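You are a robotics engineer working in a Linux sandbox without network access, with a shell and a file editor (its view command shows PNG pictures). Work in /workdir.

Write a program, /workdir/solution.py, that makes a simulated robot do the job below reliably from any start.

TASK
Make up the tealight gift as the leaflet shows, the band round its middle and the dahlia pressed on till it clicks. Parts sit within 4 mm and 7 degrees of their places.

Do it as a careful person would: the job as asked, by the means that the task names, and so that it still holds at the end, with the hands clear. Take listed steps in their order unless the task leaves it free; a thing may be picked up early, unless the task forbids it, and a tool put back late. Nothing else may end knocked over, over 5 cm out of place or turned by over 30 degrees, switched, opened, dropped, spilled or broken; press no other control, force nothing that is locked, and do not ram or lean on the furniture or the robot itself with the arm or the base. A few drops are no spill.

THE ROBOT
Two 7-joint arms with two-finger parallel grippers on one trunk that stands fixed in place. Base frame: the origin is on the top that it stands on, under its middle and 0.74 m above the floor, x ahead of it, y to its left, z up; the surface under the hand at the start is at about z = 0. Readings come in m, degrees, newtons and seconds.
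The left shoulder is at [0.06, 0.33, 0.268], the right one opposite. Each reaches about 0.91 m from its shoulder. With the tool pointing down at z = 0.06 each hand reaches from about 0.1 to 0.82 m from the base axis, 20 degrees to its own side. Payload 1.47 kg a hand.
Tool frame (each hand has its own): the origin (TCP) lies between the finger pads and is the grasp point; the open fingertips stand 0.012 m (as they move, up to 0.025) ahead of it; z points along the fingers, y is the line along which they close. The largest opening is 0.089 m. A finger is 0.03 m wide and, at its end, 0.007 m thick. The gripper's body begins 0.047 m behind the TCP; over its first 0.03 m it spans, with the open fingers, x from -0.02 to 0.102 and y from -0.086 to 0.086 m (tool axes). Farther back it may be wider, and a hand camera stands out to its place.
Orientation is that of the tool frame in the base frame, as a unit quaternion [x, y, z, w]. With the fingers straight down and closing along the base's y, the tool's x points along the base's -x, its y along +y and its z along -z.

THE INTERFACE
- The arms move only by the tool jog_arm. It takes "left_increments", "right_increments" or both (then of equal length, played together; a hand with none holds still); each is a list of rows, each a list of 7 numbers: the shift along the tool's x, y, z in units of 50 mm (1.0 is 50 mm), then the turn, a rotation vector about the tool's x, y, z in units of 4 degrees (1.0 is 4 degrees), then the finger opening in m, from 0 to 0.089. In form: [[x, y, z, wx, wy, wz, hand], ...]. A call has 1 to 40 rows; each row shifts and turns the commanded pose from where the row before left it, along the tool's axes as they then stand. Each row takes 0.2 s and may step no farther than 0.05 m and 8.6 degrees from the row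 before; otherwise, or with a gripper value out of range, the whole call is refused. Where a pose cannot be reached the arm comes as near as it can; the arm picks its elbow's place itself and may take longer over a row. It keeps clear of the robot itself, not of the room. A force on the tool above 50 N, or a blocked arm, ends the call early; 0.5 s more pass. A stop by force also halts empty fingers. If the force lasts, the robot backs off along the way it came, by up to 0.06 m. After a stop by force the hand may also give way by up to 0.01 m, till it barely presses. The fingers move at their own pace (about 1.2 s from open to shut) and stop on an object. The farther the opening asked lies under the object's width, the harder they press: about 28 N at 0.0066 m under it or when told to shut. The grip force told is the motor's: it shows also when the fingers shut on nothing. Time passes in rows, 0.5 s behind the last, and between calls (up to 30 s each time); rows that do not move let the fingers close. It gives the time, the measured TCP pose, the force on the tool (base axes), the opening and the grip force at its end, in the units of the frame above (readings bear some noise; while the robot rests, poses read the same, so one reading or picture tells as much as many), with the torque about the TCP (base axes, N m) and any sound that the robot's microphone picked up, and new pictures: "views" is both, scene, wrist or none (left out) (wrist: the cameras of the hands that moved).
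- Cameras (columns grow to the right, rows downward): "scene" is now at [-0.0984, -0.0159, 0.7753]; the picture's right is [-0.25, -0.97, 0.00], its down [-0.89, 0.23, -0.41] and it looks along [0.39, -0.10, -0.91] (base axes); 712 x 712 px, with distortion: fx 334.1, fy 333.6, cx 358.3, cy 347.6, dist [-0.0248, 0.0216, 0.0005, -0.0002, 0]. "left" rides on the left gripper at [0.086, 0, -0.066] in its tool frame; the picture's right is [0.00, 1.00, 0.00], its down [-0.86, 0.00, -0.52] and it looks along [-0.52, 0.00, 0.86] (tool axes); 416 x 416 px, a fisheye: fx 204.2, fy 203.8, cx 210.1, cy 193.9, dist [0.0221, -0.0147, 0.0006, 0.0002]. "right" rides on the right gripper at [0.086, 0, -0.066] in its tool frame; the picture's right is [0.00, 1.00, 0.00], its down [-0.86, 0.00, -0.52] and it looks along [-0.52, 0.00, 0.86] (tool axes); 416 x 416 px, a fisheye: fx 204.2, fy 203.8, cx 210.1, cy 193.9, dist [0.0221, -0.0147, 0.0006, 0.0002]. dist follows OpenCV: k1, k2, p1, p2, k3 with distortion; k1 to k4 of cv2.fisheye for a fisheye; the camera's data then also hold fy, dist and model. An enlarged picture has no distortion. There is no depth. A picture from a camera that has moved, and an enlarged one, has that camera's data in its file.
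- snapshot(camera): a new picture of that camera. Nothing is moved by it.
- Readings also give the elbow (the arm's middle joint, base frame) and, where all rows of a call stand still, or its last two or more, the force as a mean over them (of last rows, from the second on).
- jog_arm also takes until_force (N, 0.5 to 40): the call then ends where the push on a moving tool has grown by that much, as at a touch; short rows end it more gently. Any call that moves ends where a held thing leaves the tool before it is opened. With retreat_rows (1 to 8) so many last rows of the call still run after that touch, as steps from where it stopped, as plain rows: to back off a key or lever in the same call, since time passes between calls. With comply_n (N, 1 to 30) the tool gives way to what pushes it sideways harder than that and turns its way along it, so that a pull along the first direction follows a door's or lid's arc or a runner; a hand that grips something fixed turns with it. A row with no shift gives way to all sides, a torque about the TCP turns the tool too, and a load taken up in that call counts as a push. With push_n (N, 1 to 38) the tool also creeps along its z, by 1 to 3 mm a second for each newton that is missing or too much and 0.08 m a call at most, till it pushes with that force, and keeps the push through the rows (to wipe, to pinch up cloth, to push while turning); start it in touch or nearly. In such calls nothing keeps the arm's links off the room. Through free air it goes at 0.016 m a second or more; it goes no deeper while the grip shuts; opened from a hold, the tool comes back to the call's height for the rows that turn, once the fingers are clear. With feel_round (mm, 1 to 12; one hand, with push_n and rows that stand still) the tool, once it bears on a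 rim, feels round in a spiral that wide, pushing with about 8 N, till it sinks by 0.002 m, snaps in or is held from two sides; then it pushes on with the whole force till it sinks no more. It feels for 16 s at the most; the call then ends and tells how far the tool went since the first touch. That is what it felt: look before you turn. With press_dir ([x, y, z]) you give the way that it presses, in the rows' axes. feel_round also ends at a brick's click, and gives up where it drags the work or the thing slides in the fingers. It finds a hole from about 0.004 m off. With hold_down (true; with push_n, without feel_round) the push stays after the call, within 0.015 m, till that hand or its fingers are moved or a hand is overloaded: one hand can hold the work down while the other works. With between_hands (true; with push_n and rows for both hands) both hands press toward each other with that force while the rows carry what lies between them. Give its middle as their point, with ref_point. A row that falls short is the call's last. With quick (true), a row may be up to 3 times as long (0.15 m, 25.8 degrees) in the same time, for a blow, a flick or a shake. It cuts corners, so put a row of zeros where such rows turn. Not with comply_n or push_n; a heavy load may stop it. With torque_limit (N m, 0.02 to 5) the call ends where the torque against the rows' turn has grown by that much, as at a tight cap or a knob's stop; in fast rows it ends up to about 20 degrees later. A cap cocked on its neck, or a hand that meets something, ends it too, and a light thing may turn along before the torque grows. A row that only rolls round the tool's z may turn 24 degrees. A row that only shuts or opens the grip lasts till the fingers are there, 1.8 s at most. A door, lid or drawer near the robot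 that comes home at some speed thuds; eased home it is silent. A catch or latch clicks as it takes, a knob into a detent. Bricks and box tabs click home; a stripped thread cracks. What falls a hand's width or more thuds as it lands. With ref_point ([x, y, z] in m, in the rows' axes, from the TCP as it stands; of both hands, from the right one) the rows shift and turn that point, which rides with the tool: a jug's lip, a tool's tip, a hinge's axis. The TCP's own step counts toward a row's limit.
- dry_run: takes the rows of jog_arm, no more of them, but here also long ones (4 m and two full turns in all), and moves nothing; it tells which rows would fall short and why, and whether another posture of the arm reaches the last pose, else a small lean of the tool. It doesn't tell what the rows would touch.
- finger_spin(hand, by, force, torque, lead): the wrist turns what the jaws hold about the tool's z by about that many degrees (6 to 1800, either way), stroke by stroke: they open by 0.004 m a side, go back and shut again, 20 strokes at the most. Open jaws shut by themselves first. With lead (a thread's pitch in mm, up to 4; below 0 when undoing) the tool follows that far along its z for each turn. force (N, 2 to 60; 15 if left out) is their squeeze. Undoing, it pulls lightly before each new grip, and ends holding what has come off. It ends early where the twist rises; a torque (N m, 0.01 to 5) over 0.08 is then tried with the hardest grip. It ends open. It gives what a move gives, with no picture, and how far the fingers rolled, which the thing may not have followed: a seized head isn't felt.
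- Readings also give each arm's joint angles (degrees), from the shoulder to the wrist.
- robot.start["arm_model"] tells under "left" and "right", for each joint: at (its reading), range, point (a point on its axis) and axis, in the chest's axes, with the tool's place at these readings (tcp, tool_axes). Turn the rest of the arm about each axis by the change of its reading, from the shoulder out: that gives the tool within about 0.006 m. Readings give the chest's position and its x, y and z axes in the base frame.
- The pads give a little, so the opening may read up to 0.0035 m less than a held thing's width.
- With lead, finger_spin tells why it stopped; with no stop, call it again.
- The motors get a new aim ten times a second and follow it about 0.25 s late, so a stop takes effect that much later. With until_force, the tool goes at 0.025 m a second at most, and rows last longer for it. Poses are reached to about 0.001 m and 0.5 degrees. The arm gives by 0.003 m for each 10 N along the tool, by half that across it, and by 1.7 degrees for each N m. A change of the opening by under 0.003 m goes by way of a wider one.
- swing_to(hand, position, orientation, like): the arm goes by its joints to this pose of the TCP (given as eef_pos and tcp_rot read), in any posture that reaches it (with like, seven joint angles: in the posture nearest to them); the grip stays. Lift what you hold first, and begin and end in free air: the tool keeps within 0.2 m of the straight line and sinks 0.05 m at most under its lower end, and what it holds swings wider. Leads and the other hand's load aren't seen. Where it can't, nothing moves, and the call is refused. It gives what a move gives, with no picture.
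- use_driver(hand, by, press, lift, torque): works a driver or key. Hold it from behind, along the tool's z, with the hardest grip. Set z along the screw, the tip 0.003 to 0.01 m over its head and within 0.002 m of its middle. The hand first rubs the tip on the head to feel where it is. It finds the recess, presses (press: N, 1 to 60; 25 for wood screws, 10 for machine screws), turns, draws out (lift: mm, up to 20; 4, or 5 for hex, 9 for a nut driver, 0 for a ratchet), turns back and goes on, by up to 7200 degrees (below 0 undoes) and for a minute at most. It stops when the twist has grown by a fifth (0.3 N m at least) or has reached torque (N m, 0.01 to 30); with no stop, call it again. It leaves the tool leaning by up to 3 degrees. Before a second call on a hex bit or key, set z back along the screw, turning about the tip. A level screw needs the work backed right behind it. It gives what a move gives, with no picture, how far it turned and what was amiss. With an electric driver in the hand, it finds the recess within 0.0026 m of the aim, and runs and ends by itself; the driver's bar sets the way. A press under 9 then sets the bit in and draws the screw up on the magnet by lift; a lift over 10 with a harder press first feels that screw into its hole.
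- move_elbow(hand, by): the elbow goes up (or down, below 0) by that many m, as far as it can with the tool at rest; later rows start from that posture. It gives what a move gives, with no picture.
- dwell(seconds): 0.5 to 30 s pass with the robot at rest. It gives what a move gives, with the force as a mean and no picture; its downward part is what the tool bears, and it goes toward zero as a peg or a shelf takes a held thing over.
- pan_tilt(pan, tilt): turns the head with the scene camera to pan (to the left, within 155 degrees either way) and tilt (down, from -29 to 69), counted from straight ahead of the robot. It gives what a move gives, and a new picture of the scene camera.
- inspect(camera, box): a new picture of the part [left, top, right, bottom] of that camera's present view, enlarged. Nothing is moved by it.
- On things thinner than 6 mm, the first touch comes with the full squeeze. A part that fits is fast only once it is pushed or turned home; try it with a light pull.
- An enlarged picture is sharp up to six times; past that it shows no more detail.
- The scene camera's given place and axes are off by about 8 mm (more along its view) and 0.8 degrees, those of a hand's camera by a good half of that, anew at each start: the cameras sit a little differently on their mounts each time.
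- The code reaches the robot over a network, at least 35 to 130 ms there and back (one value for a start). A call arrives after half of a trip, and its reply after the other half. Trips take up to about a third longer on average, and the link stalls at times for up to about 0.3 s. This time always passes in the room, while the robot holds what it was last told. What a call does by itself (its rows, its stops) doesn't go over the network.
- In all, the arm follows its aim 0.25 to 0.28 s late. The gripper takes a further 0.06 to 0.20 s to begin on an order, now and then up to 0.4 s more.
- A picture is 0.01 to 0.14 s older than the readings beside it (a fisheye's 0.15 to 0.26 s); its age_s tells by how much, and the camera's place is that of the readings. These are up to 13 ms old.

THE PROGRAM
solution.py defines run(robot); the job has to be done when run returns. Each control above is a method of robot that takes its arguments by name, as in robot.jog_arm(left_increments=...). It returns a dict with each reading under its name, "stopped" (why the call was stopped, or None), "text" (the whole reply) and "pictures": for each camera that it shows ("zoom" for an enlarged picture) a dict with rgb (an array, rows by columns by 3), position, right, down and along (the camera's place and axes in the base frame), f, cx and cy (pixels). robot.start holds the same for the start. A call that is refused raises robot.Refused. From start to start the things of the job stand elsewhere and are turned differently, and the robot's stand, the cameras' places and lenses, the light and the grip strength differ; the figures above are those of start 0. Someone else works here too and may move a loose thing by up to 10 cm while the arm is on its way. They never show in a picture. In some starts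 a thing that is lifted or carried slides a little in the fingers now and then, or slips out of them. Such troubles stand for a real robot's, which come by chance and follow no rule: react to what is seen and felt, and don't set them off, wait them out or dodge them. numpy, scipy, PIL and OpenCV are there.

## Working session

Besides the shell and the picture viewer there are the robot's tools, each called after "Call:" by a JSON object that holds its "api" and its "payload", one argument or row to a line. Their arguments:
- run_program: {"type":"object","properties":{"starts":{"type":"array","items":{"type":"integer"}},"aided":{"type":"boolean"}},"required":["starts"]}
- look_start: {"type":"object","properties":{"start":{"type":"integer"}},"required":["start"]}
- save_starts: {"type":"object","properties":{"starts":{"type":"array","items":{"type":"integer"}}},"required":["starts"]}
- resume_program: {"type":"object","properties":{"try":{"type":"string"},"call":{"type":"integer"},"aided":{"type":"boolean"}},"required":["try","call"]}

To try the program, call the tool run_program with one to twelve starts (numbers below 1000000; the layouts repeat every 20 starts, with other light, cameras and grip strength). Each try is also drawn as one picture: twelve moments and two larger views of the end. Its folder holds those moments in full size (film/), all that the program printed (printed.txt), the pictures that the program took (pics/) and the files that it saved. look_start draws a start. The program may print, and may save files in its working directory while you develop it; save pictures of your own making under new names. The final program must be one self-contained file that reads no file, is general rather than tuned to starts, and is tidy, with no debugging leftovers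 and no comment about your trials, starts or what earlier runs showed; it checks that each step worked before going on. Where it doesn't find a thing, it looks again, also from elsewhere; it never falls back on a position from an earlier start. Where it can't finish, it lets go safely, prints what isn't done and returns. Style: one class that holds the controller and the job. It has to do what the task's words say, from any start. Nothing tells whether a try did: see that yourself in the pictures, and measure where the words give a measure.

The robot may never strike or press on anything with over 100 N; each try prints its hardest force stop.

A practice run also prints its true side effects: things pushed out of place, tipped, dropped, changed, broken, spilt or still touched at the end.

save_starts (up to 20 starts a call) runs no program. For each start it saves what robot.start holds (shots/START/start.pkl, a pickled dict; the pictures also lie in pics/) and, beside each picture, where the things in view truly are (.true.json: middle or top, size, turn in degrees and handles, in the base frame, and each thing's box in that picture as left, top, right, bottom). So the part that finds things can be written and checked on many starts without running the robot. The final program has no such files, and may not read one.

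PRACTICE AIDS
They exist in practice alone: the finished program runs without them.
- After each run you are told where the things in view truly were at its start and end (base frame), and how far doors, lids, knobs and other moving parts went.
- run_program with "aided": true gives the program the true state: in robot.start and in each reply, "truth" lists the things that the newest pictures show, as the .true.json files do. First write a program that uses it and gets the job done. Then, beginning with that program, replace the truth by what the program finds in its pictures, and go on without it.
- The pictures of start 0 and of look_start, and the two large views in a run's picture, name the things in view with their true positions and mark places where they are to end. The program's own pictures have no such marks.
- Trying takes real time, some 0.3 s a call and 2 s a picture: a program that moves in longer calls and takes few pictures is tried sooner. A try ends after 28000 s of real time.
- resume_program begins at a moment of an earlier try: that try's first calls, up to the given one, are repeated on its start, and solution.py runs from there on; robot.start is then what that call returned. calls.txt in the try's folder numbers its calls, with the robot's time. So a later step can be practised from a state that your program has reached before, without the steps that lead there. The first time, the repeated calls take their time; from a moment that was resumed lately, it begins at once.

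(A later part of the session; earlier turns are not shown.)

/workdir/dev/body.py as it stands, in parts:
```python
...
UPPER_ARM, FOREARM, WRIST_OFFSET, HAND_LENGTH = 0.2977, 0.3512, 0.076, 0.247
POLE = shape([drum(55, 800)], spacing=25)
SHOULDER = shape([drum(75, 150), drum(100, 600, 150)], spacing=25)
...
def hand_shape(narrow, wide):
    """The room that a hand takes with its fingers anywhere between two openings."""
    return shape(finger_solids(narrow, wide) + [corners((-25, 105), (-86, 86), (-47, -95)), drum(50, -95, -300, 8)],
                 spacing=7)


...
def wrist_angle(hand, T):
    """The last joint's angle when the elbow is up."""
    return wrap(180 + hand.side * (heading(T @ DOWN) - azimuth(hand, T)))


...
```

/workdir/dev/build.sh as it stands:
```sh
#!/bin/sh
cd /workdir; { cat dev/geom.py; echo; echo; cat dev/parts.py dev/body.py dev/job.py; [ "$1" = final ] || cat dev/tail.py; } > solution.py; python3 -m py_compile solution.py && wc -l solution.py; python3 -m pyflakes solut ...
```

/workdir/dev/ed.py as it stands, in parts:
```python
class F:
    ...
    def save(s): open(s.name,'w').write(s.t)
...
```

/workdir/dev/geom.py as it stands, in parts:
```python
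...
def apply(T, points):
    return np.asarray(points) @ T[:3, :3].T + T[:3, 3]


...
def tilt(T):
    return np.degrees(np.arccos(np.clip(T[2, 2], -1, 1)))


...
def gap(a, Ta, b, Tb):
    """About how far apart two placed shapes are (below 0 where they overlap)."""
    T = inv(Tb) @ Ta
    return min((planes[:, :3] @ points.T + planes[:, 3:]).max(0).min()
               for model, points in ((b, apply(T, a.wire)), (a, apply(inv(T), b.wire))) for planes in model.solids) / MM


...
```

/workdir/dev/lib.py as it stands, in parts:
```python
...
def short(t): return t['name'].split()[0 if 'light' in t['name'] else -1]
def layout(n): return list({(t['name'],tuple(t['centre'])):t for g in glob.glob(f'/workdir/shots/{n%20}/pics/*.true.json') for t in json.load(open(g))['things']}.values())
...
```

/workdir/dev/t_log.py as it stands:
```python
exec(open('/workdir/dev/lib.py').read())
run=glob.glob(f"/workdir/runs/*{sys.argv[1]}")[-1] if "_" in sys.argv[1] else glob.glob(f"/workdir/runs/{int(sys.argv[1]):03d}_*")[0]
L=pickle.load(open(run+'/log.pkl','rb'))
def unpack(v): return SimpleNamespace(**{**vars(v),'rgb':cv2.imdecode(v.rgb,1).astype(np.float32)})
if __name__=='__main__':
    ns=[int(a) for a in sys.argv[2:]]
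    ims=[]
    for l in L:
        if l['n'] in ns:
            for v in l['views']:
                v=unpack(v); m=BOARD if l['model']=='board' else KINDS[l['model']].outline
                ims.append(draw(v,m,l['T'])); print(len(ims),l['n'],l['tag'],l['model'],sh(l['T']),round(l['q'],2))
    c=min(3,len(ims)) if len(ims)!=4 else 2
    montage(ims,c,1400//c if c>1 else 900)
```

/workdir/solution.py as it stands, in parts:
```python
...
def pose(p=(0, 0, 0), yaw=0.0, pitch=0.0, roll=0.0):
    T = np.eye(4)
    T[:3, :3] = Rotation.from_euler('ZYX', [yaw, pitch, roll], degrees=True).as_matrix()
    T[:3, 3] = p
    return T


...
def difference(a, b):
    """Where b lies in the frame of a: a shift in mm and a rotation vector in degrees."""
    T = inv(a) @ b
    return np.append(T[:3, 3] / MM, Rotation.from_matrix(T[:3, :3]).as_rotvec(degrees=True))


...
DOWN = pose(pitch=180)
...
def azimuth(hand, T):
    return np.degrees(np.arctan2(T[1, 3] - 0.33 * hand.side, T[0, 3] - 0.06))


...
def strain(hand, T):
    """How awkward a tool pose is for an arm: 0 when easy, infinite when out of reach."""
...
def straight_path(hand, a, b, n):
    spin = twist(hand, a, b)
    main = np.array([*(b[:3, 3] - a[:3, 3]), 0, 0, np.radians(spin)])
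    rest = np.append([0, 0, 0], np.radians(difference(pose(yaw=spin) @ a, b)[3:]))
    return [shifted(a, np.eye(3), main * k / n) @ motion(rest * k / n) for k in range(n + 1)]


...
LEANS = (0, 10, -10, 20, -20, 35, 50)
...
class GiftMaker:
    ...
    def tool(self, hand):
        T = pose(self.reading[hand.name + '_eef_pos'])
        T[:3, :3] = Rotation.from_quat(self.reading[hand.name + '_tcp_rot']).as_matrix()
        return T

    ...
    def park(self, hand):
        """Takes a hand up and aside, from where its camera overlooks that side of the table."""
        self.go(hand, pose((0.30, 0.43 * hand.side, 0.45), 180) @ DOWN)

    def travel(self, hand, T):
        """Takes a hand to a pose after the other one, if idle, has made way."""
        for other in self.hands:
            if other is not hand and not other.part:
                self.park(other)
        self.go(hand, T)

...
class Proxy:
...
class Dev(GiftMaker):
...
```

```bash
cd /workdir; cat > dev/t_lays.py <<'E'
exec(open('/workdir/dev/lib.py').read())
for n in range(20):
    L=layout(n)
    print(n, '; '.join(f"{short(t)[:5]} {t['centre'][0]*1e3:.0f},{t['centre'][1]*1e3:.0f},{t['centre'][2]*1e3:.0f}" for t in L if short(t) not in ('leaflet',)))
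print(layout(8)[0])
E
python3 dev/t_lays.py; cat shots/8/pics/*scene.true.json | head -c 2500
```

```text
0 tray 215,-205,18; peach 214,212,17; ivory 374,253,17; ivory 212,42,17; peach 456,170,17; lid 477,-251,16; band 342,-306,23; dahli 282,-378,16; board 361,-100,4
1 tray 210,-175,18; peach 313,-233,17; ivory 415,143,17; ivory 362,226,17; peach 419,78,17; lid 431,-46,16; band 311,-164,23; dahli 392,-293,16; board 346,-133,4
2 tray 193,-16,18; peach 454,141,17; ivory 458,65,17; ivory 399,-154,17; peach 244,169,17; lid 420,-332,16; band 303,-225,23; dahli 224,-272,16; board 355,-86,4
3 tray 190,-157,18; peach 435,-138,17; ivory 277,253,17; ivory 320,-196,17; peach 202,31,17; lid 412,-10,16; band 325,-112,23; dahli 270,-331,16; board 304,-64,4
4 tray 301,-118,18; peach 259,256,17; ivory 196,-8,15; ivory 214,122,17; peach 385,190,17; lid 351,49,16; band 492,-221,23; dahli 190,-201,11; board 361,-100,4
5 tray 192,189,18; peach 197,6,17; ivory 309,350,17; ivory 322,-78,17; peach 307,192,17; lid 429,114,16; band 468,-57,23; dahli 221,-204,16; board 346,64,4
6 tray 461,-197,18; peach 250,95,17; ivory 205,208,17; ivory 418,241,17; peach 271,180,17; lid 400,28,16; band 244,0,23; dahli 325,-258,16; board 353,11,4
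7 tray 462,-113,18; peach 220,-44,17; ivory 202,215,17; ivory 428,241,17; peach 284,69,17; lid 438,75,16; band 375,-289,23; dahli 350,-139,16; board 342,-67,4
8 tray 406,-77,18; peach 218,142,17; ivory 206,338,17; ivory 198,51,16; peach 195,268,15; lid 431,279,16; band 446,-222,23; dahli 266,-85,16; board 361,50,4
9 tray 426,51,18; peach 367,171,17; ivory 439,133,17; ivory 440,241,17; peach 419,-48,17; lid 191,-139,16; band 461,-131,23; dahli 302,-188,16; board 359,-31,4
10 tray 449,66,18; peach 293,244,17; ivory 142,161,14; ivory 205,55,17; peach 379,102,17; lid 219,-189,16; band 434,-168,23; dahli 228,-331,16; board 311,-50,4
11 tray 204,55,18; peach 361,138,17; ivory 372,202,17; ivory 319,300,17; peach 196,307,17; lid 117,20,14; band 236,-192,23; dahli 400,-169,16; board 291,-34,4
12 tray 212,-148,18; peach 208,59,17; ivory 446,62,17; ivory 308,-19,17; peach 293,44,17; lid 452,-353,16; band 223,-46,23; dahli 359,-197,16; board 350,-101,4
13 tray 291,148,18; peach 357,-144,17; ivory 357,295,17; ivory 436,-56,17; peach 463,197,17; lid 197,-142,16; band 423,-304,23; dahli 392,-213,16; board 359,-28,4
14 tray 307,-173,18; peach 345,51,17; ivory 368,263,17; ivory 233,-27,17; peach 318,199,17; lid 438,-123,16; band 438,-347,23; dahli 311,-352,16; board 346,-78,4
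15 tray 229,-258,18; peach 340,67,17; ivory 367,173,17; ivory 288,354,17; peach 203,138,17; lid 379,-43,16; band 212,-58,23; dahli 387,-315,16; board 361,0,4
16 tray 371,-272,18; peach 424,100,17; ivory 151,190,17; ivory 340,112,17; peach 218,205,17; lid 298,0,16; band 264,-347,23; dahli 145,-131,16; board 296,-63,4
17 tray 240,-198,18; peach 385,340,17; ivory 207,-20,17; ivory 318,85,17; peach 473,135,17; lid 452,-31,16; band 168,89,13; dahli 351,-217,16; board 361,0,4
18 tray 193,-281,18; peach 193,90,17; ivory 237,249,17; ivory 433,98,17; peach 441,193,17; lid 219,-59,16; band 272,-297,23; dahli 399,-58,16; board 347,-50,4
19 tray 225,-36,18; peach 404,141,17; ivory 171,288,17; ivory 385,76,17; peach 317,-77,17; lid 406,-78,16; band 315,-200,23; dahli 191,-186,16; board 306,-49,4
{'name': 'slim card tray', 'centre': [0.406, -0.077, 0.018], 'size': [0.164, 0.046, 0.02], 'yaw': 95.0, 'tilt': 0, 'foot_top_z': [0.008, 0.028], 'box': [33, 131, 95, 167]}
{"time_s": 0.0, "things": [{"name": "slim card tray", "centre": [0.406, -0.077, 0.018], "size": [0.164, 0.046, 0.02], "yaw": 95.0, "tilt": 0, "foot_top_z": [0.008, 0.028], "box": [418, 378, 490, 408]}, {"name": "peach tealight", "centre": [0.218, 0.142, 0.017], "size": [0.038, 0.038, 0.017], "yaw": 82.0, "tilt": 0, "foot_top_z": [0.008, 0.025], "box": [334, 435, 352, 454]}, {"name": "ivory tealight", "centre": [0.206, 0.338, 0.017], "size": [0.038, 0.038, 0.017], "yaw": 6.0, "tilt": 0, "foot_top_z": [0.008, 0.025], "box": [249, 419, 267, 437]}, {"name": "ivory tealight", "centre": [0.198, 0.051, 0.016], "size": [0.038, 0.038, 0.017], "yaw": 94.0, "tilt": 28, "foot_top_z": [-0.001, 0.033], "box": [372, 454, 391, 474]}, {"name": "peach tealight", "centre": [0.195, 0.268, 0.015], "size": [0.038, 0.038, 0.017], "yaw": -156.0, "tilt":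 23, "foot_top_z": [-0.003, 0.032], "box": [276, 432, 295, 450]}, {"name": "slim flowered lid", "centre": [0.431, 0.279, 0.016], "size": [0.168, 0.05, 0.017], "yaw": 89.0, "tilt": 0, "foot_top_z": [0.008, 0.025], "box": [280, 339, 348, 372]}, {"name": "ribbon band", "centre": [0.446, -0.222, 0.023], "size": [0.026, 0.055, 0.03], "yaw": 102.0, "tilt": 0, "foot_top_z": [0.008, 0.038], "box": [507, 378, 526, 404]}, {"name": "paper dahlia", "centre": [0.266, -0.085, 0.016], "size": [0.041, 0.041, 0.016], "yaw": -110.0, "tilt": 0, "foot_top_z": [0.008, 0.024], "box": [440, 439, 461, 459]}, {"name": "leaflet", "centre": [0.634, 0.05, 0.133], "size": [0.42, 0.193, 0.265], "yaw": -90.0, "tilt": 0, "foot_top_z": [0.0, 0.265], "box": [333, 213, 525, 359]}, {"name": "black project board", "centre": [0.361, 0.05, 0.004], "size": [0.78, 0.32, 0.008], "yaw": -90.0, "tilt": 0, "foot_top_z": [0.0, 0.008], "box": [218, 320, 575, 512]}]}
```

```bash
cd /workdir; cat dev/x_grip.py; tail -30 runs/025_start24/log.txt; tail -5 runs/025_start24/printed.txt; sed -n '150,175p' runs/025_start30/trace.txt; grep -n "" runs/025_start30/log.txt | sed -n '30,60p' | cut -c1-180
```

```text
class Done(Exception): pass
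def run(robot):
    global G
    G = Dev(Proxy(robot))
    G.get_bearings(); G.survey(); G.choose_bench()
    sf = G.set_fingers
    def sweep(hand, opening):
        if opening: return sf(hand, opening)
        w = cur.kind.width
        for d in (0, 1, 1.5, 2, 2.5, 3, 3.5, 4, 4.5, 5, 6, 7, 8):
            sf(hand, w + 8); sf(hand, w - d); r = G.reading; t = r['text']
            G.order('dwell', seconds=0.5); r2 = G.reading
            print(cur.name, hand.name[0], d, round(r[hand.name + '_finger_gap'] * 1e3, 1), r[hand.name + '_gripper_force'], round(r2[hand.name + '_finger_gap'] * 1e3, 1), r2[hand.name + '_gripper_force'], 'CRACK' * ('crack' in t + r2['text']), file=OUT)
            if 'crack' in t + r2['text']: break
        sf(hand, w + 10); G.move(hand, shift(z=60) @ G.tool(hand)); raise Done
    G.set_fingers = sweep
    for name in ('tray',):
        cur = G.part(name)
        try:
            plan = G.plan(cur); G.locate(cur, plan); G.grasp(G.plan(cur))
        except Done: pass
        except RuntimeError as e: print(e)
    pickle.dump(LOG, open('log.pkl', 'wb')); OUT.close()
[377 480s]   found box [ 372. -118.    8.] y90.0 t0.0 0.5
[377 480s]   found dahlia [ 190. -202.    8.] y0.0 t0.0 0.66
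[377 480s] missing [] 0.8s
[377 480s] STEP the dahlia
[377 480s]  plan dahlia 12 0.1s l c27 o58 lean0 off-0 j7 106 -> [ 369.8 -119.5   33.8] y-164.8 t0.0
[381 480s]   found box [ 372. -118.    8.] y90.0 t0.0 0.5
[381 480s]   found dahlia [ 190. -202.    8.] y0.0 t0.0 0.66
[381 480s] missing [] 0.8s
[381 480s] STEP the dahlia
[381 480s]  plan dahlia 12 0.1s l c27 o58 lean0 off-0 j7 106 -> [ 369.8 -119.5   33.8] y-164.8 t0.0
[385 480s]   found box [ 372. -118.    8.] y90.0 t0.0 0.5
[385 480s]   found dahlia [ 190. -202.    8.] y0.0 t0.0 0.66
[385 480s] missing [] 0.8s
[385 480s] STEP the dahlia
[385 480s]  plan dahlia 12 0.1s l c27 o58 lean0 off-0 j7 106 -> [ 369.8 -119.5   33.8] y-164.8 t0.0
[389 480s]   found box [ 372. -118.    8.] y90.0 t0.0 0.5
[389 480s]   found dahlia [ 190. -202.    8.] y0.0 t0.0 0.66
[389 480s] missing [] 0.8s
[389 480s] STEP the dahlia
[389 480s]  plan dahlia 12 0.1s l c27 o58 lean0 off-0 j7 106 -> [ 369.8 -119.5   33.8] y-164.8 t0.0
[393 480s]   found box [ 372. -118.    8.] y90.0 t0.0 0.51
[393 480s]   found dahlia [ 190. -202.    8.] y0.0 t0.0 0.66
[393 480s] missing [] 0.9s
[393 480s] STEP the dahlia
[393 480s]  plan dahlia 12 0.1s l c27 o58 lean0 off-0 j7 106 -> [ 369.8 -119.5   33.8] y-164.8 t0.0
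[397 480s]   found box [ 372. -118.    8.] y90.0 t0.0 0.5
[397 480s]   found dahlia [ 190. -202.    8.] y0.0 t0.0 0.66
[397 480s] missing [] 0.9s
[397 480s] STEP the dahlia
[397 480s]  plan dahlia 12 0.1s l c27 o58 lean0 off-0 j7 106 -> [ 369.8 -119.5   33.8] y-164.8 t0.0
Trouble with the dahlia: it found no way there; nothing moved.
Trouble with the dahlia: it found no way there; nothing moved.
Trouble with the dahlia: it found no way there; nothing moved.
Trouble with the dahlia: it found no way there; nothing moved.
Not done: the dahlia, and whatever follows it on the leaflet.
30:[87 118s]   pose peach 2 [378.6 102.1   8. ] y-0.0 t0.0 0.98 moved 2.5
31:[87 118s]  plan peach 2 0.0s l c3 o56 lean0 off-0 j7 -54 -> [329.1  19.4  10. ] y90.2 t0.0
32:[90 120s]   look peach [-0.4 -0.1  0. ] 1.0
33:[94 125s]  held peach gap 37.1 11.0N
34:[98 129s]   grip peach [ 0.3  0.1  0.1 -0.  -0.2  0. ] 0.93
35:[99 129s]   look tray [ 0.   0.2 -0.1] 0.9
36:[104 137s]  lowered [-0.9  0.1 -0.1  0.1  0.1  0.1]
37:[108 141s]   look tray [ 0.3 -0.4  0.1] 0.98
38:[108 141s]   look peach [-0.3  0.1  0. ] 0.93
39:[108 141s] STEP the peach tealights
40:[108 141s]  plan peach 2 0.1s r c31 o56 lean0 off-0 j7 -22 -> [ 329.7 -100.3   10. ] y-89.9 t0.0
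41:[116 151s]   pose peach 2 [293.2 244.3   8. ] y0.0 t0.0 0.99 moved 0.9
42:[116 151s]  plan peach 2 0.1s r c10 o56 lean0 off-0 j7 -22 -> [ 329.7 -100.3   10. ] y-89.9 t0.0
43:[117 151s]   look peach [0. 0. 0.] 1.0
44:[120 157s]  held peach gap 37.3 10.3N
45:[124 164s]   grip peach [-0.6  0.  -0.6 -0.  -0.6 -0. ] 0.81
46:[125 164s]   look tray [-0.6 -0.1 -0.2] 0.91
47:[131 171s]  lowered [ 0.7  0.3 -0.7 -0.   0.2 -0.2]
48:[135 175s]   look tray [-0.   0.3  0.1] 0.99
49:[135 175s]   look peach [ 0.8  0.  -0. ] 1.0
50:[135 175s]   look peach [-0.3 -0.1  0. ] 0.92
51:[135 175s] STEP the ivory tealights
52:[135 175s]  plan ivory 2 0.0s r c10 o56 lean0 off-0 j7 -21 -> [329.3 -21.1  10. ] y-90.0 t0.0
53:[141 181s]   pose peach 2 [205.1  55.1   8. ] y-0.0 t0.0 0.97 moved 3.1
54:[141 181s]  plan ivory 2 0.0s r c5 o56 lean0 off-0 j7 -21 -> [329.3 -21.1  10. ] y-90.0 t0.0
55:[144 183s]   look peach [-0.7 -0.2  0. ] 0.96
56:[148 188s]  held ivory gap 38.1 11.8N
57:[152 193s]   grip peach [ 0.8  0.1 -0.   0.  -0.4  0. ] 0.95
58:[153 193s]   look tray [ 0.3 -0.1 -0. ] 0.79
59:[160 201s]  lowered [-0.8  0.8 -0.3  0.1  0.   0. ]
60:[164 204s]   look tray [-0.3 -0.1  0.1] 0.97
```

```bash
cd /workdir; cat > dev/x_dry.py <<'E'
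def run(robot):
    global G
    G = Dev(Proxy(robot)); rng = np.random.default_rng(1); data = []
    for hand in G.hands: G.park(hand)
    for hand in G.hands:
        T0 = pose((0.34, 0, 0.2), 180 + azimuth(hand, pose((0.34, 0, 0)))) @ DOWN
        G.travel(hand, T0); T0 = G.tool(hand); n = 0
        while n < 450:
            own = rng.random() < 0.3
            T = pose((rng.uniform(0.09, 0.3), hand.side * (1 if own else -1) * rng.uniform(0.0, 0.42), rng.choice([0.035, 0.1, 0.16, 0.2])), rng.uniform(0, 360)) @ DOWN @ pose(pitch=rng.choice(LEANS + (0, 0, 0)))
            if strain(hand, T) == np.inf: continue
            if own and strain(hand, T) == 0 and rng.random() < 0.7: continue
            n += 1
            path = straight_path(hand, T0, T, 8)
            rows = [(difference(a, b) / [50, 50, 50, 4, 4, 4]).round(5).tolist() + [0.06] for a, b in zip(path, path[1:])]
            try: r = robot.dry_run(**{hand.name + '_increments': rows}); text = r['text']
            except robot.Refused as e: text = 'REFUSED ' + str(e); r = {}
            if n < 3: print(list(r), file=OUT)
            data.append((hand.name, T, text))
    pickle.dump(data, open('dry.pkl', 'wb')); OUT.close()
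E
dev/build.sh; cat dev/x_dry.py >> solution.py
```

```text
1537 solution.py
```

Call:
{"api": "run_program", "payload": {
  "starts": [14]
}}

```text
start 14: the program ran to its end; ended at 57 s after 905 calls; force stops 0; side effects: none; picture: runs/026_start14/film.png
truly, at the start (base frame, m): slim card tray middle [0.307, -0.173, 0.018], turned -114.0 degrees; peach tealight middle [0.345, 0.051, 0.017], turned -85.0 degrees; ivory tealight middle [0.368, 0.263, 0.017], turned 33.0 degrees; ivory tealight middle [0.233, -0.027, 0.017], turned 172.0 degrees; peach tealight middle [0.318, 0.199, 0.017], turned -157.0 degrees; slim flowered lid middle [0.438, -0.123, 0.016], turned -94.0 degrees; ribbon band middle [0.438, -0.347, 0.023], turned 94.0 degrees; paper dahlia middle [0.311, -0.352, 0.016], turned 120.0 degrees; leaflet middle [0.624, -0.114, 0.133], turned -88.0 degrees; black project board middle [0.346, -0.078, 0.004], turned -90.0 degrees
truly, at the end (base frame, m): slim card tray middle [0.307, -0.173, 0.018], turned -114.0 degrees; peach tealight middle [0.345, 0.051, 0.017], turned -85.0 degrees; ivory tealight middle [0.368, 0.263, 0.017], turned 33.0 degrees; ivory tealight middle [0.233, -0.027, 0.017], turned 172.0 degrees; peach tealight middle [0.318, 0.199, 0.017], turned -157.0 degrees; slim flowered lid middle [0.438, -0.123, 0.016], turned -94.0 degrees; ribbon band middle [0.438, -0.347, 0.023], turned 94.0 degrees; paper dahlia middle [0.311, -0.352, 0.016], turned 120.0 degrees; black project board middle [0.346, -0.078, 0.004], turned -90.0 degrees; leaflet middle [0.624, -0.114, 0.133], turned -88.0 degrees
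```

```bash
cd /workdir; head -3 runs/026_start14/log.txt; cat > dev/t_dry.py <<'E'
exec(open('/workdir/dev/lib.py').read()); exec(open('/workdir/dev/body.py').read())
import collections,re
D=pickle.load(open('/workdir/runs/026_start14/dry.pkl','rb'))
C=collections.Counter(re.sub(r'[-\d.]+','#',t) for _,_,t in D)
for k,v in C.most_common(14): print(v,k[:500])
E
python3 dev/t_dry.py
```

```text
['stopped', 'text', 'every row is in reach', 'pictures']
['stopped', 'text', 'every row is in reach', 'pictures']
['stopped', 'text', 'every row is in reach', 'pictures']
647 every row is in reach
35 right hand would fall short: row # (row #: the arm would meet the other arm; short by # m and # degrees; no clear posture reaches the last pose from here; it does with the tool turned by [#, #, #] degrees about the base axes)
33 left hand would fall short: row # (row #: the arm would meet the other arm; short by # m and # degrees; no clear posture reaches the last pose from here; it does with the tool turned by [#, #, #] degrees about the base axes)
26 right hand would fall short: row #, #, # (row #: the arm would meet the other arm; short by # m and # degrees; no clear posture reaches the last pose from here)
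25 left hand would fall short: row #, #, # (row #: the arm would meet the other arm; short by # m and # degrees; no clear posture reaches the last pose from here)
16 left hand would fall short: row #, # (row #: the arm would meet the other arm; short by # m and # degrees; no clear posture reaches the last pose from here; it does with the tool turned by [#, #, #] degrees about the base axes)
16 left hand would fall short: row #, # (row #: the arm would meet the other arm; short by # m and # degrees; no clear posture reaches the last pose from here)
13 right hand would fall short: row #, # (row #: the arm would meet the other arm; short by # m and # degrees; no clear posture reaches the last pose from here; it does with the tool turned by [#, #, #] degrees about the base axes)
12 right hand would fall short: row # (row #: the arm would meet the robot's body; short by # m and # degrees; no clear posture reaches the last pose from here; it does with the tool turned by [#, #, #] degrees about the base axes)
11 right hand would fall short: row #, #, #, # (row #: the arm would meet the other arm; short by # m and # degrees; no clear posture reaches the last pose from here)
10 left hand would fall short: row #, #, #, # (row #: the arm would meet the other arm; short by # m and # degrees; no clear posture reaches the last pose from here)
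10 right hand would fall short: row #, # (row #: the arm would meet the other arm; short by # m and # degrees; no clear posture reaches the last pose from here)
8 right hand would fall short: row #, # (row #: the arm would meet the robot's body; short by # m and # degrees; no clear posture reaches the last pose from here)
7 left hand would fall short: row # (row #: the arm would meet the robot's body; short by # m and # degrees; no clear posture reaches the last pose from here; it does with the tool turned by [#, #, #] degrees about the base axes)
```

```bash
cd /workdir; cat >> dev/t_dry.py <<'E'
print()
H={'left':SimpleNamespace(side=1),'right':SimpleNamespace(side=-1)}
rows=[]
for h,T,t in D:
    s=H[h].side
    why='ok' if t.startswith('every') else 'other' if 'other arm' in t else 'body' if "body" in t else t[:140]
    W=T[:3,3]-HAND_LENGTH*T[:3,2]
    cam=apply(T,[0.095,0,-0.07])
    m=lambda P: P*[1,s,1]*1e3
    hs=hand_shape(50,50)
    pts=apply(T,hs.wire)
    # clearance to a column at the other shoulder
    col=np.hypot(pts[:,0]-0.06,pts[:,1]+s*0.33)
    rows.append((why,m(W),m(T[:3,3]),m(cam),np.hypot(W[0]-0.06,W[1]+s*0.33)*1e3,col.min()*1e3,strain(H[h],T),tilt(T@DOWN),wrist_angle(H[h],T), np.hypot(*W[:2])*1e3,np.hypot(pts[:,0],pts[:,1]).min()*1e3))
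print(collections.Counter(r[0] for r in rows))
S=600;im=np.full((S,2*S+200,3),255,np.uint8)
for r in rows:
    c={'ok':(0,170,0),'other':(255,0,0),'body':(0,0,255)}.get(r[0],(0,0,0))
    W=r[1]; cv2.circle(im,(int(700-W[1]*1.2),int(S-60-W[0]*1.2)),2+int(max(0,W[2]-200)/70),c,1)
for y in (330,-330,0): cv2.drawMarker(im,(int(700-y*1.2),int(S-60-(60 if y else 0)*1.2)),(0,0,0))
Image.fromarray(im).save('/workdir/pics/m.png')
R=[r for r in rows if r[0] in('ok','other') and r[1][1]<0]
for k in (4,5):
  print('feature',k)
  for lo in range(60,300,15):
    x=[r[0] for r in R if lo<=r[k]<lo+15]; print(lo,x.count('ok'),x.count('other'))
E
python3 dev/t_dry.py | tail -40
```

```text
10 left hand would fall short: row #, #, #, # (row #: the arm would meet the other arm; short by # m and # degrees; no clear posture reaches the last pose from here)
10 right hand would fall short: row #, # (row #: the arm would meet the other arm; short by # m and # degrees; no clear posture reaches the last pose from here)
8 right hand would fall short: row #, # (row #: the arm would meet the robot's body; short by # m and # degrees; no clear posture reaches the last pose from here)
7 left hand would fall short: row # (row #: the arm would meet the robot's body; short by # m and # degrees; no clear posture reaches the last pose from here; it does with the tool turned by [#, #, #] degrees about the base axes)

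Counter({'ok': 647, 'other': 203, 'body': 49, 'left hand would fall short: row 5, 6, 7, 8 (row 5: joint 2, 4 at its end (1 is at the shoulder); short by 0.044 m and 5.0 degrees; no clear ': 1})
feature 4
60 0 17
75 0 14
90 0 24
105 0 19
120 2 19
135 8 23
150 12 16
165 20 10
180 29 8
195 28 6
210 40 8
225 50 5
240 33 2
255 41 2
270 19 3
285 37 1
feature 5
60 12 18
75 28 14
90 39 10
105 36 8
120 44 3
135 42 0
150 43 0
165 30 0
180 37 0
195 28 0
210 30 0
225 22 0
240 23 0
255 16 0
270 9 0
285 5 0
```

View /workdir/pics/m.png

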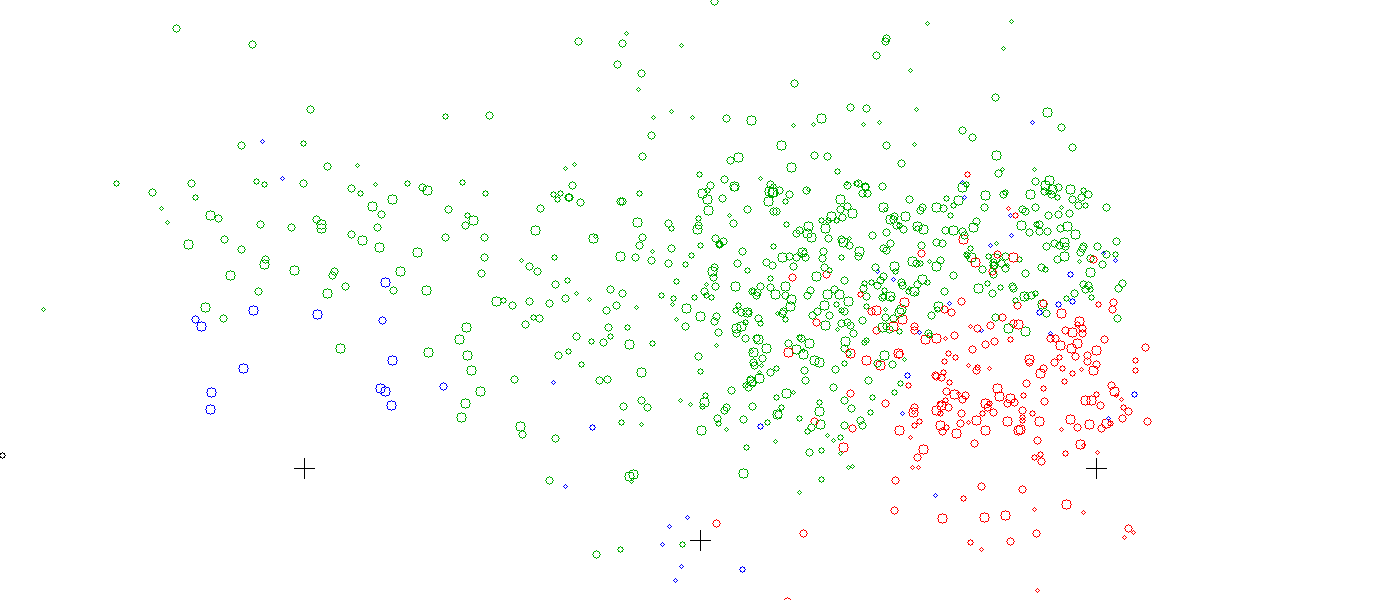

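```bash
cd /workdir; cat > dev/t_dry2.py <<'E'
exec(open('/workdir/dev/lib.py').read()); exec(open('/workdir/dev/body.py').read())
D=pickle.load(open('/workdir/runs/026_start14/dry.pkl','rb'))
H={'left':SimpleNamespace(side=1),'right':SimpleNamespace(side=-1)}
import re
hs=hand_shape(50,50)
for h,T,t in D:
    s=H[h].side
    why='ok' if t.startswith('every') else 'other' if 'other arm' in t else 'body' if "body" in t else 'x'
    r=min(gap(hs,T,SHOULDER,pose((0.06,k*0.33,0)))-8 for k in (1,-1)); r=min(r,gap(hs,T,POLE,pose())-8)
    if why!='ok' and r>0.7:
        W=T[:3,3]-HAND_LENGTH*T[:3,2]; cam=apply(T,[0.095,0,-0.07]); m=lambda P: (P*[1,s,1]*1e3).round()
        print(h[0],why,'room',round(r),'tcp',m(T[:3,3]),'W',m(W),'cam',m(cam),'strain',round(strain(H[h],T)),'lean',round(tilt(T@DOWN)),'j7',round(wrist_angle(H[h],T)),re.findall(r'row [\d, ]+\(',t)[0],re.findall(r'short by ([\d.]+)',t)[0], 'NOCLEAR' if 'no clear posture' in t else t[-90:])
E
python3 dev/t_dry2.py | sort -k2,2 -k4,4n
```

```text
l other room 2 tcp [ 174. -147.  160.] W [ 174. -147.  407.] cam [ 129. -231.  230.] strain 0 lean 0 j7 -42 row 8 ( 0.022 NOCLEAR
l other room 6 tcp [ 214. -178.  200.] W [ 99. -96. 402.] cam [ 244. -200.  312.] strain 0 lean 35 j7 38 row 8 ( 0.006 NOCLEAR
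r other room 6 tcp [ 151. -128.  160.] W [181. -97. 403.] cam [  93. -185.  245.] strain 0 lean 10 j7 -56 row 8 ( 0.011 NOCLEAR
r other room 6 tcp [ 156. -151.  200.] W [  77. -119.  432.] cam [  51. -108.  233.] strain 3 lean 20 j7 -123 row 8 ( 0.023 NOCLEAR
l other room 8 tcp [ 145. -210.  100.] W [ 174. -179.  343.] cam [ 217. -133.  152.] strain 8 lean 10 j7 128 row 8 ( 0.011 NOCLEAR
r other room 13 tcp [ 191. -147.  200.] W [ 191. -147.  447.] cam [ 129. -219.  270.] strain 0 lean 0 j7 -56 row 8 ( 0.015 NOCLEAR
r other room 17 tcp [ 110. -122.  200.] W [ 150. -139.  443.] cam [ 208. -163.  252.] strain 0 lean 10 j7 60 row 8 ( 0.018 NOCLEAR
r other room 24 tcp [ 167. -188.  200.] W [ 167. -188.  447.] cam [ 248. -138.  270.] strain 0 lean 0 j7 110 row 8 ( 0.009 NOCLEAR
```

```bash
cd /workdir; f(){ awk -v a=$2 -v b=$3 '$1>=a && $1<=b' runs/025_start$1/trace.txt | cut -c1-150; echo; }; f 22 176 184; f 22 300 306; f 33 198 204; f 28 1102 1108; f 28 1568 1574; grep -n -A8 "180 236s" runs/025_start22/log.txt | cut -c1-150 | head -30
```

```text
176 jog_arm l 3 [457.1  64.3  67.2] [89.8 -0.2  0. ] F [0.6, -0.3, -0.2] g 55.8 0.2 [ 21  16  13 126  -6  38 -52] 
177 jog_arm l 5 [457.9  64.4  43. ] [89.8 -0.2  0. ] F [-1.4, -1.1, -0.2] g 55.8 0.1 [ 22  19  12 126  -7  35 -51] 
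178 jog_arm l 1 [458.1  64.3  43.2] [89.8 -0.1 -0.1] F [0.0, 0.2, -0.7] g 37.8 13.8 [ 22  19  12 126  -7  35 -51] 
179 jog_arm l 3 [457.   64.3  69.7] [89.8 -0.1 -0.1] F [0.5, -0.7, 0.7] g 37.8 14.0 [ 21  16  13 126  -6  39 -52] 
180 jog_arm l 4 [393.1  53.8  69.5] [89.9  0.   0. ] F [0.3, -0.1, 1.2] g 37.6 0.1 [ 24   9  16 136  -4  36 -47] 
181 jog_arm l 7 [393.3  53.8  82. ] [90.4  0.  -0.2] F [0.5, 0.2, 1.5] g 32.7 0.2 [ 23   7  16 136  -3  38 -48] STOP
182 jog_arm l 3 [392.3  54.9 159.2] [90.4 -0.1 -0.1] F [0.7, 0.5, -0.4] g 32.7 0.1 [ 23  -2  17 132   1  51 -50] 
183 swing_to l 0 [299.8 430.1 450.1] [180.    0.3  -0.1] F [0.5, -0.2, 0.0] g 32.7 0.1 [-22 -36   0 112   0 104 -22] 

300 jog_arm l 5 [ 302.7 -224.1   35.7] [32.6  0.1  0.1] F [-0.3, 0.3, -0.1] g 72.8 0.0 [ 63  40   4  94  -4  47 -79] 
301 jog_arm l 1 [ 302.3 -223.9   35.8] [32.9 -0.1 -0. ] F [0.2, 0.3, 0.1] g 54.2 15.9 [ 63  39   4  94  -4  47 -78] 
302 jog_arm l 4 [ 301.5 -224.2   67.7] [32.9 -0.1 -0. ] F [0.5, 0.4, 0.2] g 54.2 16.0 [ 62  36   5  93  -4  50 -78] 
303 jog_arm l 30 [324.6 333.8  68.1] [86.9  0.2 -0.2] F [0.2, -0.1, -0.4] g 49.0 0.0 [ 22 -25 -28 169 -20  35 -81] STOP
304 jog_arm l 7 [324.  333.4 127.9] [86.8  0.2 -0.2] F [-0.6, 0.5, -0.5] g 49.0 0.1 [ 21 -37 -24 165 -18  51 -80] 
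305 jog_arm l 2 [323.5 333.6 160.8] [86.8  0.3 -0.3] F [0.1, -0.8, -0.4] g 49.0 0.0 [ 21 -42 -22 162 -16  59 -80] 
306 swing_to l 0 [300.  429.6 449.9] [-179.9    0.3   -0.1] F [-0.2, -0.2, -0.8] g 49.0 0.0 [-22 -36  -1 112   0 104 -22] 

198 jog_arm l 5 [357.  296.1  42.8] [90.  -0.2  0. ] F [0.7, 0.5, 0.1] g 55.5 0.0 [ -1  -9   8 164   2  26 -85] 
199 jog_arm l 1 [357.1 296.2  43. ] [90.  -0.2  0. ] F [0.7, 0.1, 0.2] g 37.5 11.3 [ -1  -9   8 164   2  26 -85] 
200 jog_arm l 3 [358.1 296.6  69.8] [90.  -0.2 -0.1] F [-1.5, -0.6, 0.7] g 37.5 11.4 [  0 -15   8 163   3  32 -86] 
201 jog_arm l 15 [379.1 115.8  69.3] [90.2 -0.2  0.1] F [-1.0, -0.9, -0.3] g 32.8 0.1 [ 10   1  24 146  -1  34 -55] STOP
202 jog_arm l 7 [380.4 118.  127.5] [90.5 -0.3 -0. ] F [-0.5, -0.3, 0.2] g 32.8 0.0 [ 11  -8  23 143   4  45 -59] 
203 jog_arm l 2 [379.  117.1 160.5] [90.5 -0.3 -0. ] F [0.3, -0.1, 0.0] g 32.8 0.1 [ 11 -12  22 140   5  51 -60] 
204 swing_to l 0 [299.7 430.  450.7] [-179.7    0.1    0. ] F [-0.2, 0.2, 0.1] g 32.8 0.0 [-21 -36  -1 111   0 104 -22] 

1102 jog_arm l 5 [280.5 109.5  36.1] [90.2 -0.1 -0.2] F [0.2, -0.8, -0.1] g 67.6 0.1 [ 25  -6  21 161   4  24 -48] 
1103 jog_arm l 1 [281.5 109.6  35.1] [90.2 -0.   0.3] F [0.5, 0.0, -0.8] g 67.6 0.1 [ 25  -5  21 161   5  24 -48] 
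1104 jog_arm l 1 [281.6 109.5  35.3] [90.2 -0.   0.3] F [-0.1, 0.0, 1.1] g 49.9 12.8 [ 25  -5  21 161   5  24 -48] 
1105 jog_arm l 3 [281.9 108.5  58.2] [90.2  0.2  0.1] F [0.6, 0.0, -0.1] g 44.9 0.0 [ 26 -10  20 160   8  29 -50] STOP
1106 jog_arm l 7 [283.  108.9 119.6] [90.2  0.2  0. ] F [0.5, 0.4, -0.8] g 44.9 0.0 [ 27 -22  18 157  10  44 -53] 
1107 jog_arm l 2 [283.3 109.5 159.2] [90.2  0.2  0. ] F [-0.3, 0.3, -1.1] g 44.9 0.1 [ 28 -27  17 154  10  53 -53] 
1108 swing_to l 0 [300.3 430.  449.8] [-179.8    0.5    0.1] F [-0.1, -0.7, -0.1] g 44.9 0.1 [-22 -36  -1 112   0 104 -22] 

1568 jog_arm l 1 [281.9  49.2  58.8] [90.2  0.2  0.1] F [-0.4, 0.4, -0.5] g 67.5 0.1 [ 29  -2  23 152   2  30 -40] 
1569 jog_arm l 5 [281.4  49.   35. ] [90.2  0.1  0.1] F [0.4, -0.3, -0.2] g 67.5 0.2 [ 29   3  23 152  -2  25 -37] 
1570 jog_arm l 1 [281.4  49.   35. ] [90.2  0.2  0.1] F [0.6, 0.2, 0.4] g 50.0 12.2 [ 28   3  23 152  -2  25 -37] 
1571 jog_arm l 3 [282.1  48.9  58.6] [90.2  0.2  0.1] F [0.1, -0.4, -1.1] g 50.0 0.1 [ 29  -2  23 152   2  30 -40] 
1572 jog_arm l 7 [280.7  49.5 118.6] [90.2  0.2  0.1] F [-0.6, -0.2, 0.3] g 50.0 12.8 [ 30 -13  22 149   7  43 -44] 
1573 jog_arm l 2 [281.1  49.3 160.1] [90.2  0.1  0.1] F [-0.5, 0.7, -0.5] g 50.0 13.0 [ 30 -18  21 146   8  51 -45] 
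1574 swing_to l 0 [299.5 430.4 450.2] [179.9   0.    0.2] F [-0.9, -1.1, 0.2] g 50.0 12.6 [-22 -36  -1 111   0 104 -22] 

79:[180 236s] TROUBLE in order the ivory slipped out of the fingers
80-[181 236s]    ! jog_arm ['stopped in row 3 (left hand): the held thing left the tool; the commanded pose is now the measured one'] 1.6 [array([ 23,
81-[181 237s] TROUBLE in move_together stopped in row 3 (left hand): the held thing left the tool; the commanded pose is now the measured one
82-[187 240s]   found lid [ 422. -332.    8.] y132.0 t0.0 0.52
83-[187 240s]   found tray [330.  -2.   8.] y90.0 t0.0 0.65
84-[187 240s]   found dahlia [ 228. -274.    8.] y0.0 t0.0 0.62
85-[187 240s]   found band [ 306. -226.    8.] y32.0 t0.0 0.91
86-[187 240s]   found ivory [ 400. -154.    8.] y0.0 t0.0 0.82
87-[187 240s]   found ivory [392.  54.   8.] y0.0 t0.0 0.84
```

```bash
cd /workdir; grep -E "^\[(2[5-9][0-9]|3[0-9][0-9]|4[0-9][0-9]) " runs/025_start33/log.txt | cut -c1-140 | sed -n '1,200p' | grep -A200 "STEP the band" | head -90
```

```text
[286 355s] STEP the band
[286 355s]  plan dahlia 0 0.1s r c8 o58 lean0 off-0 j7 -11
[295 368s]   pose dahlia 2 [ 392.4 -213.6    8. ] y29.9 t0.0 0.9 moved 3.6
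[295 368s]  plan dahlia 64 0.2s r c2 o58 lean0 off-0 j7 19 -> [ 421.4 -167.9    8. ] y-179.8 t0.0
[300 374s]   look dahlia [ 0.1 -0.1  0.1] 0.89
[303 379s]  held dahlia gap 39.6 10.7N
[307 384s]  lowered [-0.6 -1.4 -0.1  0.2  0.2  0.1]
[309 387s] STEP the band
[309 387s]  plan band 2 0.1s r c19 o73 lean0 off-0 j7 -30 -> [ 330.1 -483.3   -0. ] y-89.8 t0.0
[317 395s]   pose band 2 [ 422.5 -304.3    8. ] y34.7 t0.0 1.0 moved 3.5
[317 395s]  plan band 2 0.0s r c14 o73 lean0 off-0 j7 -31 -> [ 330.1 -483.3   -0. ] y-89.8 t0.0
[318 395s]   look band [ 0.2 -0.  -0.1] 1.0
[324 404s]  held band gap 54.5 13.7N
[328 411s]  lowered [-0.3 -0.5 -0.4  0.  -0.2  0.2]
[330 414s] STEP the band
[330 414s]  plan band 2 0.0s r c0 o73 lean0 off-0 j7 60 -> [ 330.1 -483.3   -0. ] y90.2 t0.0
[338 424s]   pose band 2 [ 330.  -482.7    0. ] y-89.5 t0.0 0.92 moved 0.5
[338 424s] STEP the band
[338 424s]  plan box 0 0.0s l c15 o68 lean0 off-0 j7 -39
[347 436s]   pose box 2 [328.3  -1.6   8. ] y-89.8 t0.0 0.94 moved 0.2
[347 436s] STEP the band
[347 436s]  plan box 0 0.0s l c61 o68 lean12 off-72 j7 134
[352 446s]   look box [ 0.2  0.  -0. ] 0.85
[356 452s]  held box gap 49.8 16.6N
[357 459s]  plan band 0 0.0s r c25 o73 lean12 off-3 j7 59
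[361 464s]   look band [0.3 0.1 0. ] 0.95
[362 464s]   look box [-0.3 -0.1 -0.2] 0.9
[367 472s]  held band gap 54.4 13.4N
[383 500s]   look box [-0.8 -0.8 -0.3] 0.48
[386 502s]   look box [ 0.2 -0.3  0.2] 0.48
[391 509s] STEP the band
[391 509s]  plan band 0 0.0s r c2 o73 lean0 off-0 j7 -39
[401 524s]   pose band 2 [327.6   1.8   8. ] y90.1 t0.0 0.74 moved 0.4
[401 524s] STEP the band
[401 524s]  plan box 0 0.0s l c30 o68 lean0 off-50 j7 -35
[410 537s]   pose box 2 [327.7   0.9  10. ] y-89.8 t0.3 0.83 moved 1.7
[410 537s] STEP the dahlia
[410 537s]  plan dahlia 12 0.1s l c13 o58 lean0 off-0 j7 84 -> [327.6   1.8  33.8] y-134.9 t0.0
[418 553s]   pose dahlia 2 [ 422.  -166.9    8. ] y-150.0 t0.0 0.91 moved 1.2
[418 553s]  plan dahlia 12 0.1s l c8 o58 lean0 off-0 j7 84 -> [327.6   1.8  33.8] y-164.9 t0.0
[419 553s]   look dahlia [-0.1 -0.2 -0. ] 0.89
[423 559s]  held dahlia gap 39.5 11.9N
[427 564s]   grip dahlia [ 0.2  0.1 -0.2 -0.   0.  -0. ] 0.67
[428 564s]   look band [-0.1  0.2  0. ] 0.83
[436 572s]    ! jog_arm ['heard: snap'] 1.0 [array([ 51,   8,   0, 138,   0,  34,  66]), array([-22, -36,  -1, 111,   0, 104, -22])]
[436 574s]  lowered [ 0.1 -0.1  0.2 -0.1  0.1 -0.1]
[438 576s] STEP the dahlia
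[438 576s]  plan dahlia 12 0.4s l c29 o58 lean0 off-0 j7 -114 -> [327.4   1.7  33.8] y15.1 t0.0
[445 586s]   pose dahlia 2 [328.    1.9  34. ] y-164.9 t0.0 0.7 moved 0.8
[445 586s] STEP None
```

```bash
cd /workdir; grep -E "band|box|TROUBLE" runs/025_start20/log.txt | awk -F'[[ ]' '$2>330' | cut -c1-130 | head -120
```

```text
[333 419s]   look box [-0.8  0.1 -0.3] 0.85
[347 442s]   look box [-0.5  0.6  0.6] 0.51
[354 448s]   look box [ 0.3 -0.4 -0.2] 0.81
[357 450s]   look box [-0.1  0.3  0.1] 0.45
[362 457s] STEP the band
[362 457s]  plan band 0 0.0s l c2 o73 lean0 off-0 j7 -39
[372 471s]   pose band 2 [327.5  -4.2   8. ] y-90.2 t0.0 0.56 moved 2.9
[372 471s] STEP the band
[372 471s]  plan box 0 0.0s r c30 o68 lean0 off-50 j7 -35
[381 484s]   pose box 2 [327.1  -1.1   9. ] y89.7 t0.0 0.67 moved 1.0
[381 484s] STEP the band
[381 484s]  plan box 0 0.0s r c62 o68 lean12 off-72 j7 134
[386 493s]   look box [0.9 0.  0. ] 0.91
[389 499s]  held box gap 49.9 15.9N
[389 499s]  plan band 0 0.0s l c60 o73 lean12 off-3 j7 141
[393 505s]   look band [-1.6 -0.5  0. ] 0.79
[394 505s]   look box [-1.2  0.5 -0. ] 0.79
[400 513s]  held band gap 54.3 16.6N
[405 517s]   look box [-0.1  0.8  0. ] 0.54
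[410 524s] STEP the band
[410 524s]  plan band 0 0.0s l c2 o73 lean0 off-0 j7 -39
[420 538s]   pose band 2 [328.    5.4   8. ] y-89.8 t0.0 0.65 moved 5.4
[420 538s] STEP the band
[420 538s]  plan box 0 0.0s r c30 o68 lean0 off-50 j7 -35
[429 548s]   pose box 2 [328.6   1.3   9.3] y90.0 t0.0 0.87 moved 1.5
[429 548s] STEP the band
[429 548s]  plan box 0 0.0s r c62 o68 lean12 off-72 j7 134
[434 558s]   look box [0.7 0.3 0. ] 0.92
[438 564s]  held box gap 50.0 16.7N
[438 564s]  plan band 0 0.0s l c59 o73 lean12 off-3 j7 140
[442 570s]   look band [ 8.5  0.8 -0.1] 0.75
[443 570s]   look box [-0.9 -0.3 -0.1] 0.84
[446 575s] TROUBLE in grasp the fingers met something beside the band
[457 589s]   found box [326.   4.   8.] y88.0 t0.0 0.48
[457 589s] STEP the band
[457 589s]  plan box 0 0.0s r c73 o68 lean12 off-72 j7 134
[461 598s]   look box [ 1.5  0.  -0. ] 0.88
[465 605s]  held box gap 49.9 16.1N
[465 605s]  plan band 0 0.0s l c110 o73 lean12 off-3 j7 141
[469 611s]   look band [-0.2  0.1  0.2] 0.75
[470 611s]   look box [-1.  -0.3 -0. ] 0.83
[474 617s] TROUBLE in grasp the fingers met something beside the band
[485 630s]   found box [326.   6.   8.] y88.0 t0.0 0.47
[485 630s] STEP the band
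[485 630s]  plan box 0 0.0s r c73 o68 lean12 off-72 j7 134
[489 639s]   look box [1.5 0.1 0. ] 0.86
[493 645s]  held box gap 49.9 16.5N
[493 645s]  plan band 0 0.0s l c160 o73 lean12 off-3 j7 141
[497 651s]   look band [-3.8 -0.6 -0. ] 0.67
[498 651s]   look box [-1.2  0.  -0. ] 0.73
[502 657s]  held band gap 55.0 16.1N
[507 661s]   look box [-0.3  1.2  0. ] 0.56
[512 668s] STEP the band
[512 668s]  plan band 0 0.0s l c2 o73 lean0 off-0 j7 -39
[522 682s]   pose band 2 [328.3   5.5   8. ] y-89.7 t0.0 0.63 moved 5.7
[522 682s] STEP the band
[522 682s]  plan box 0 0.0s r c30 o68 lean0 off-50 j7 -35
[531 694s]   pose box 2 [328.9   0.3   9.8] y90.6 t0.0 0.9 moved 1.2
[531 694s] STEP the band
[531 694s]  plan box 0 0.0s r c61 o68 lean12 off-72 j7 133
[536 704s]   look box [ 0.1  0.3 -0. ] 0.91
[541 711s]  held box gap 50.1 16.9N
[541 711s]  plan band 0 0.0s l c159 o73 lean12 off-3 j7 140
[545 718s]   look band [ 7.7 -0.4  0.2] 0.68
[546 718s]   look box [0.2 0.4 0.4] 0.8
[551 725s]  held band gap 54.7 15.4N
[556 729s]   look box [-0.5  1.3 -0. ] 0.55
[561 735s] STEP the band
[561 735s]  plan band 0 0.0s l c2 o73 lean0 off-0 j7 -39
[571 749s]   pose band 2 [328.2   6.6   8. ] y-90.3 t0.0 0.63 moved 7.8
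[571 749s] STEP the band
[571 749s]  plan box 0 0.0s r c30 o68 lean0 off-50 j7 -35
[580 760s]   pose box 2 [327.6   0.3   9.7] y89.7 t0.2 0.83 moved 1.2
[580 760s] STEP the band
[580 760s]  plan box 0 0.0s r c62 o68 lean12 off-72 j7 134
[585 773s]   look box [0.2 0.  0. ] 0.89
[589 779s]  held box gap 50.1 16.6N
[589 779s]  plan band 0 0.0s l c158 o73 lean12 off-3 j7 140
[593 785s]   look band [ 3.5  0.6 -0.1] 0.86
[594 785s]   look box [ 0.  -0.4 -0.3] 0.84
[598 792s]  held band gap 54.5 16.0N
[603 795s]   look box [-0.9  1.3  0.1] 0.52
[608 799s]   look box [ 0.4 -0.1 -0. ] 0.53
[613 806s] STEP the band
[613 806s]  plan band 0 0.0s l c2 o73 lean0 off-0 j7 -39
[623 820s]   pose band 2 [328.7  -1.    8. ] y-89.9 t0.0 0.67 moved 1.9
[623 820s] STEP the band
[623 820s]  plan box 0 0.0s r c30 o68 lean0 off-50 j7 -35
[632 831s]   pose box 2 [328.6   1.4   9.5] y90.1 t0.0 0.88 moved 1.8
[654 857s]   look band [-1.4 -0.1  0. ] 0.85
```

```bash
cd /workdir; python3 dev/t_log.py 025_start20 372 420 442 545
```

```text
1 372 pose band [327.52  -4.15   8.  ] [-90.2   0.    0. ] 0.56
2 372 pose band [327.52  -4.15   8.  ] [-90.2   0.    0. ] 0.56
3 420 pose band [328.04   5.36   8.  ] [-89.84  -0.    -0.  ] 0.65
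4 420 pose band [328.04   5.36   8.  ] [-89.84  -0.    -0.  ] 0.65
5 442 look band [328.37  -2.42   8.  ] [-89.92  -0.     0.01] 0.75
6 545 look band [328.53  -2.12   8.  ] [-89.49  -0.     0.22] 0.68
```

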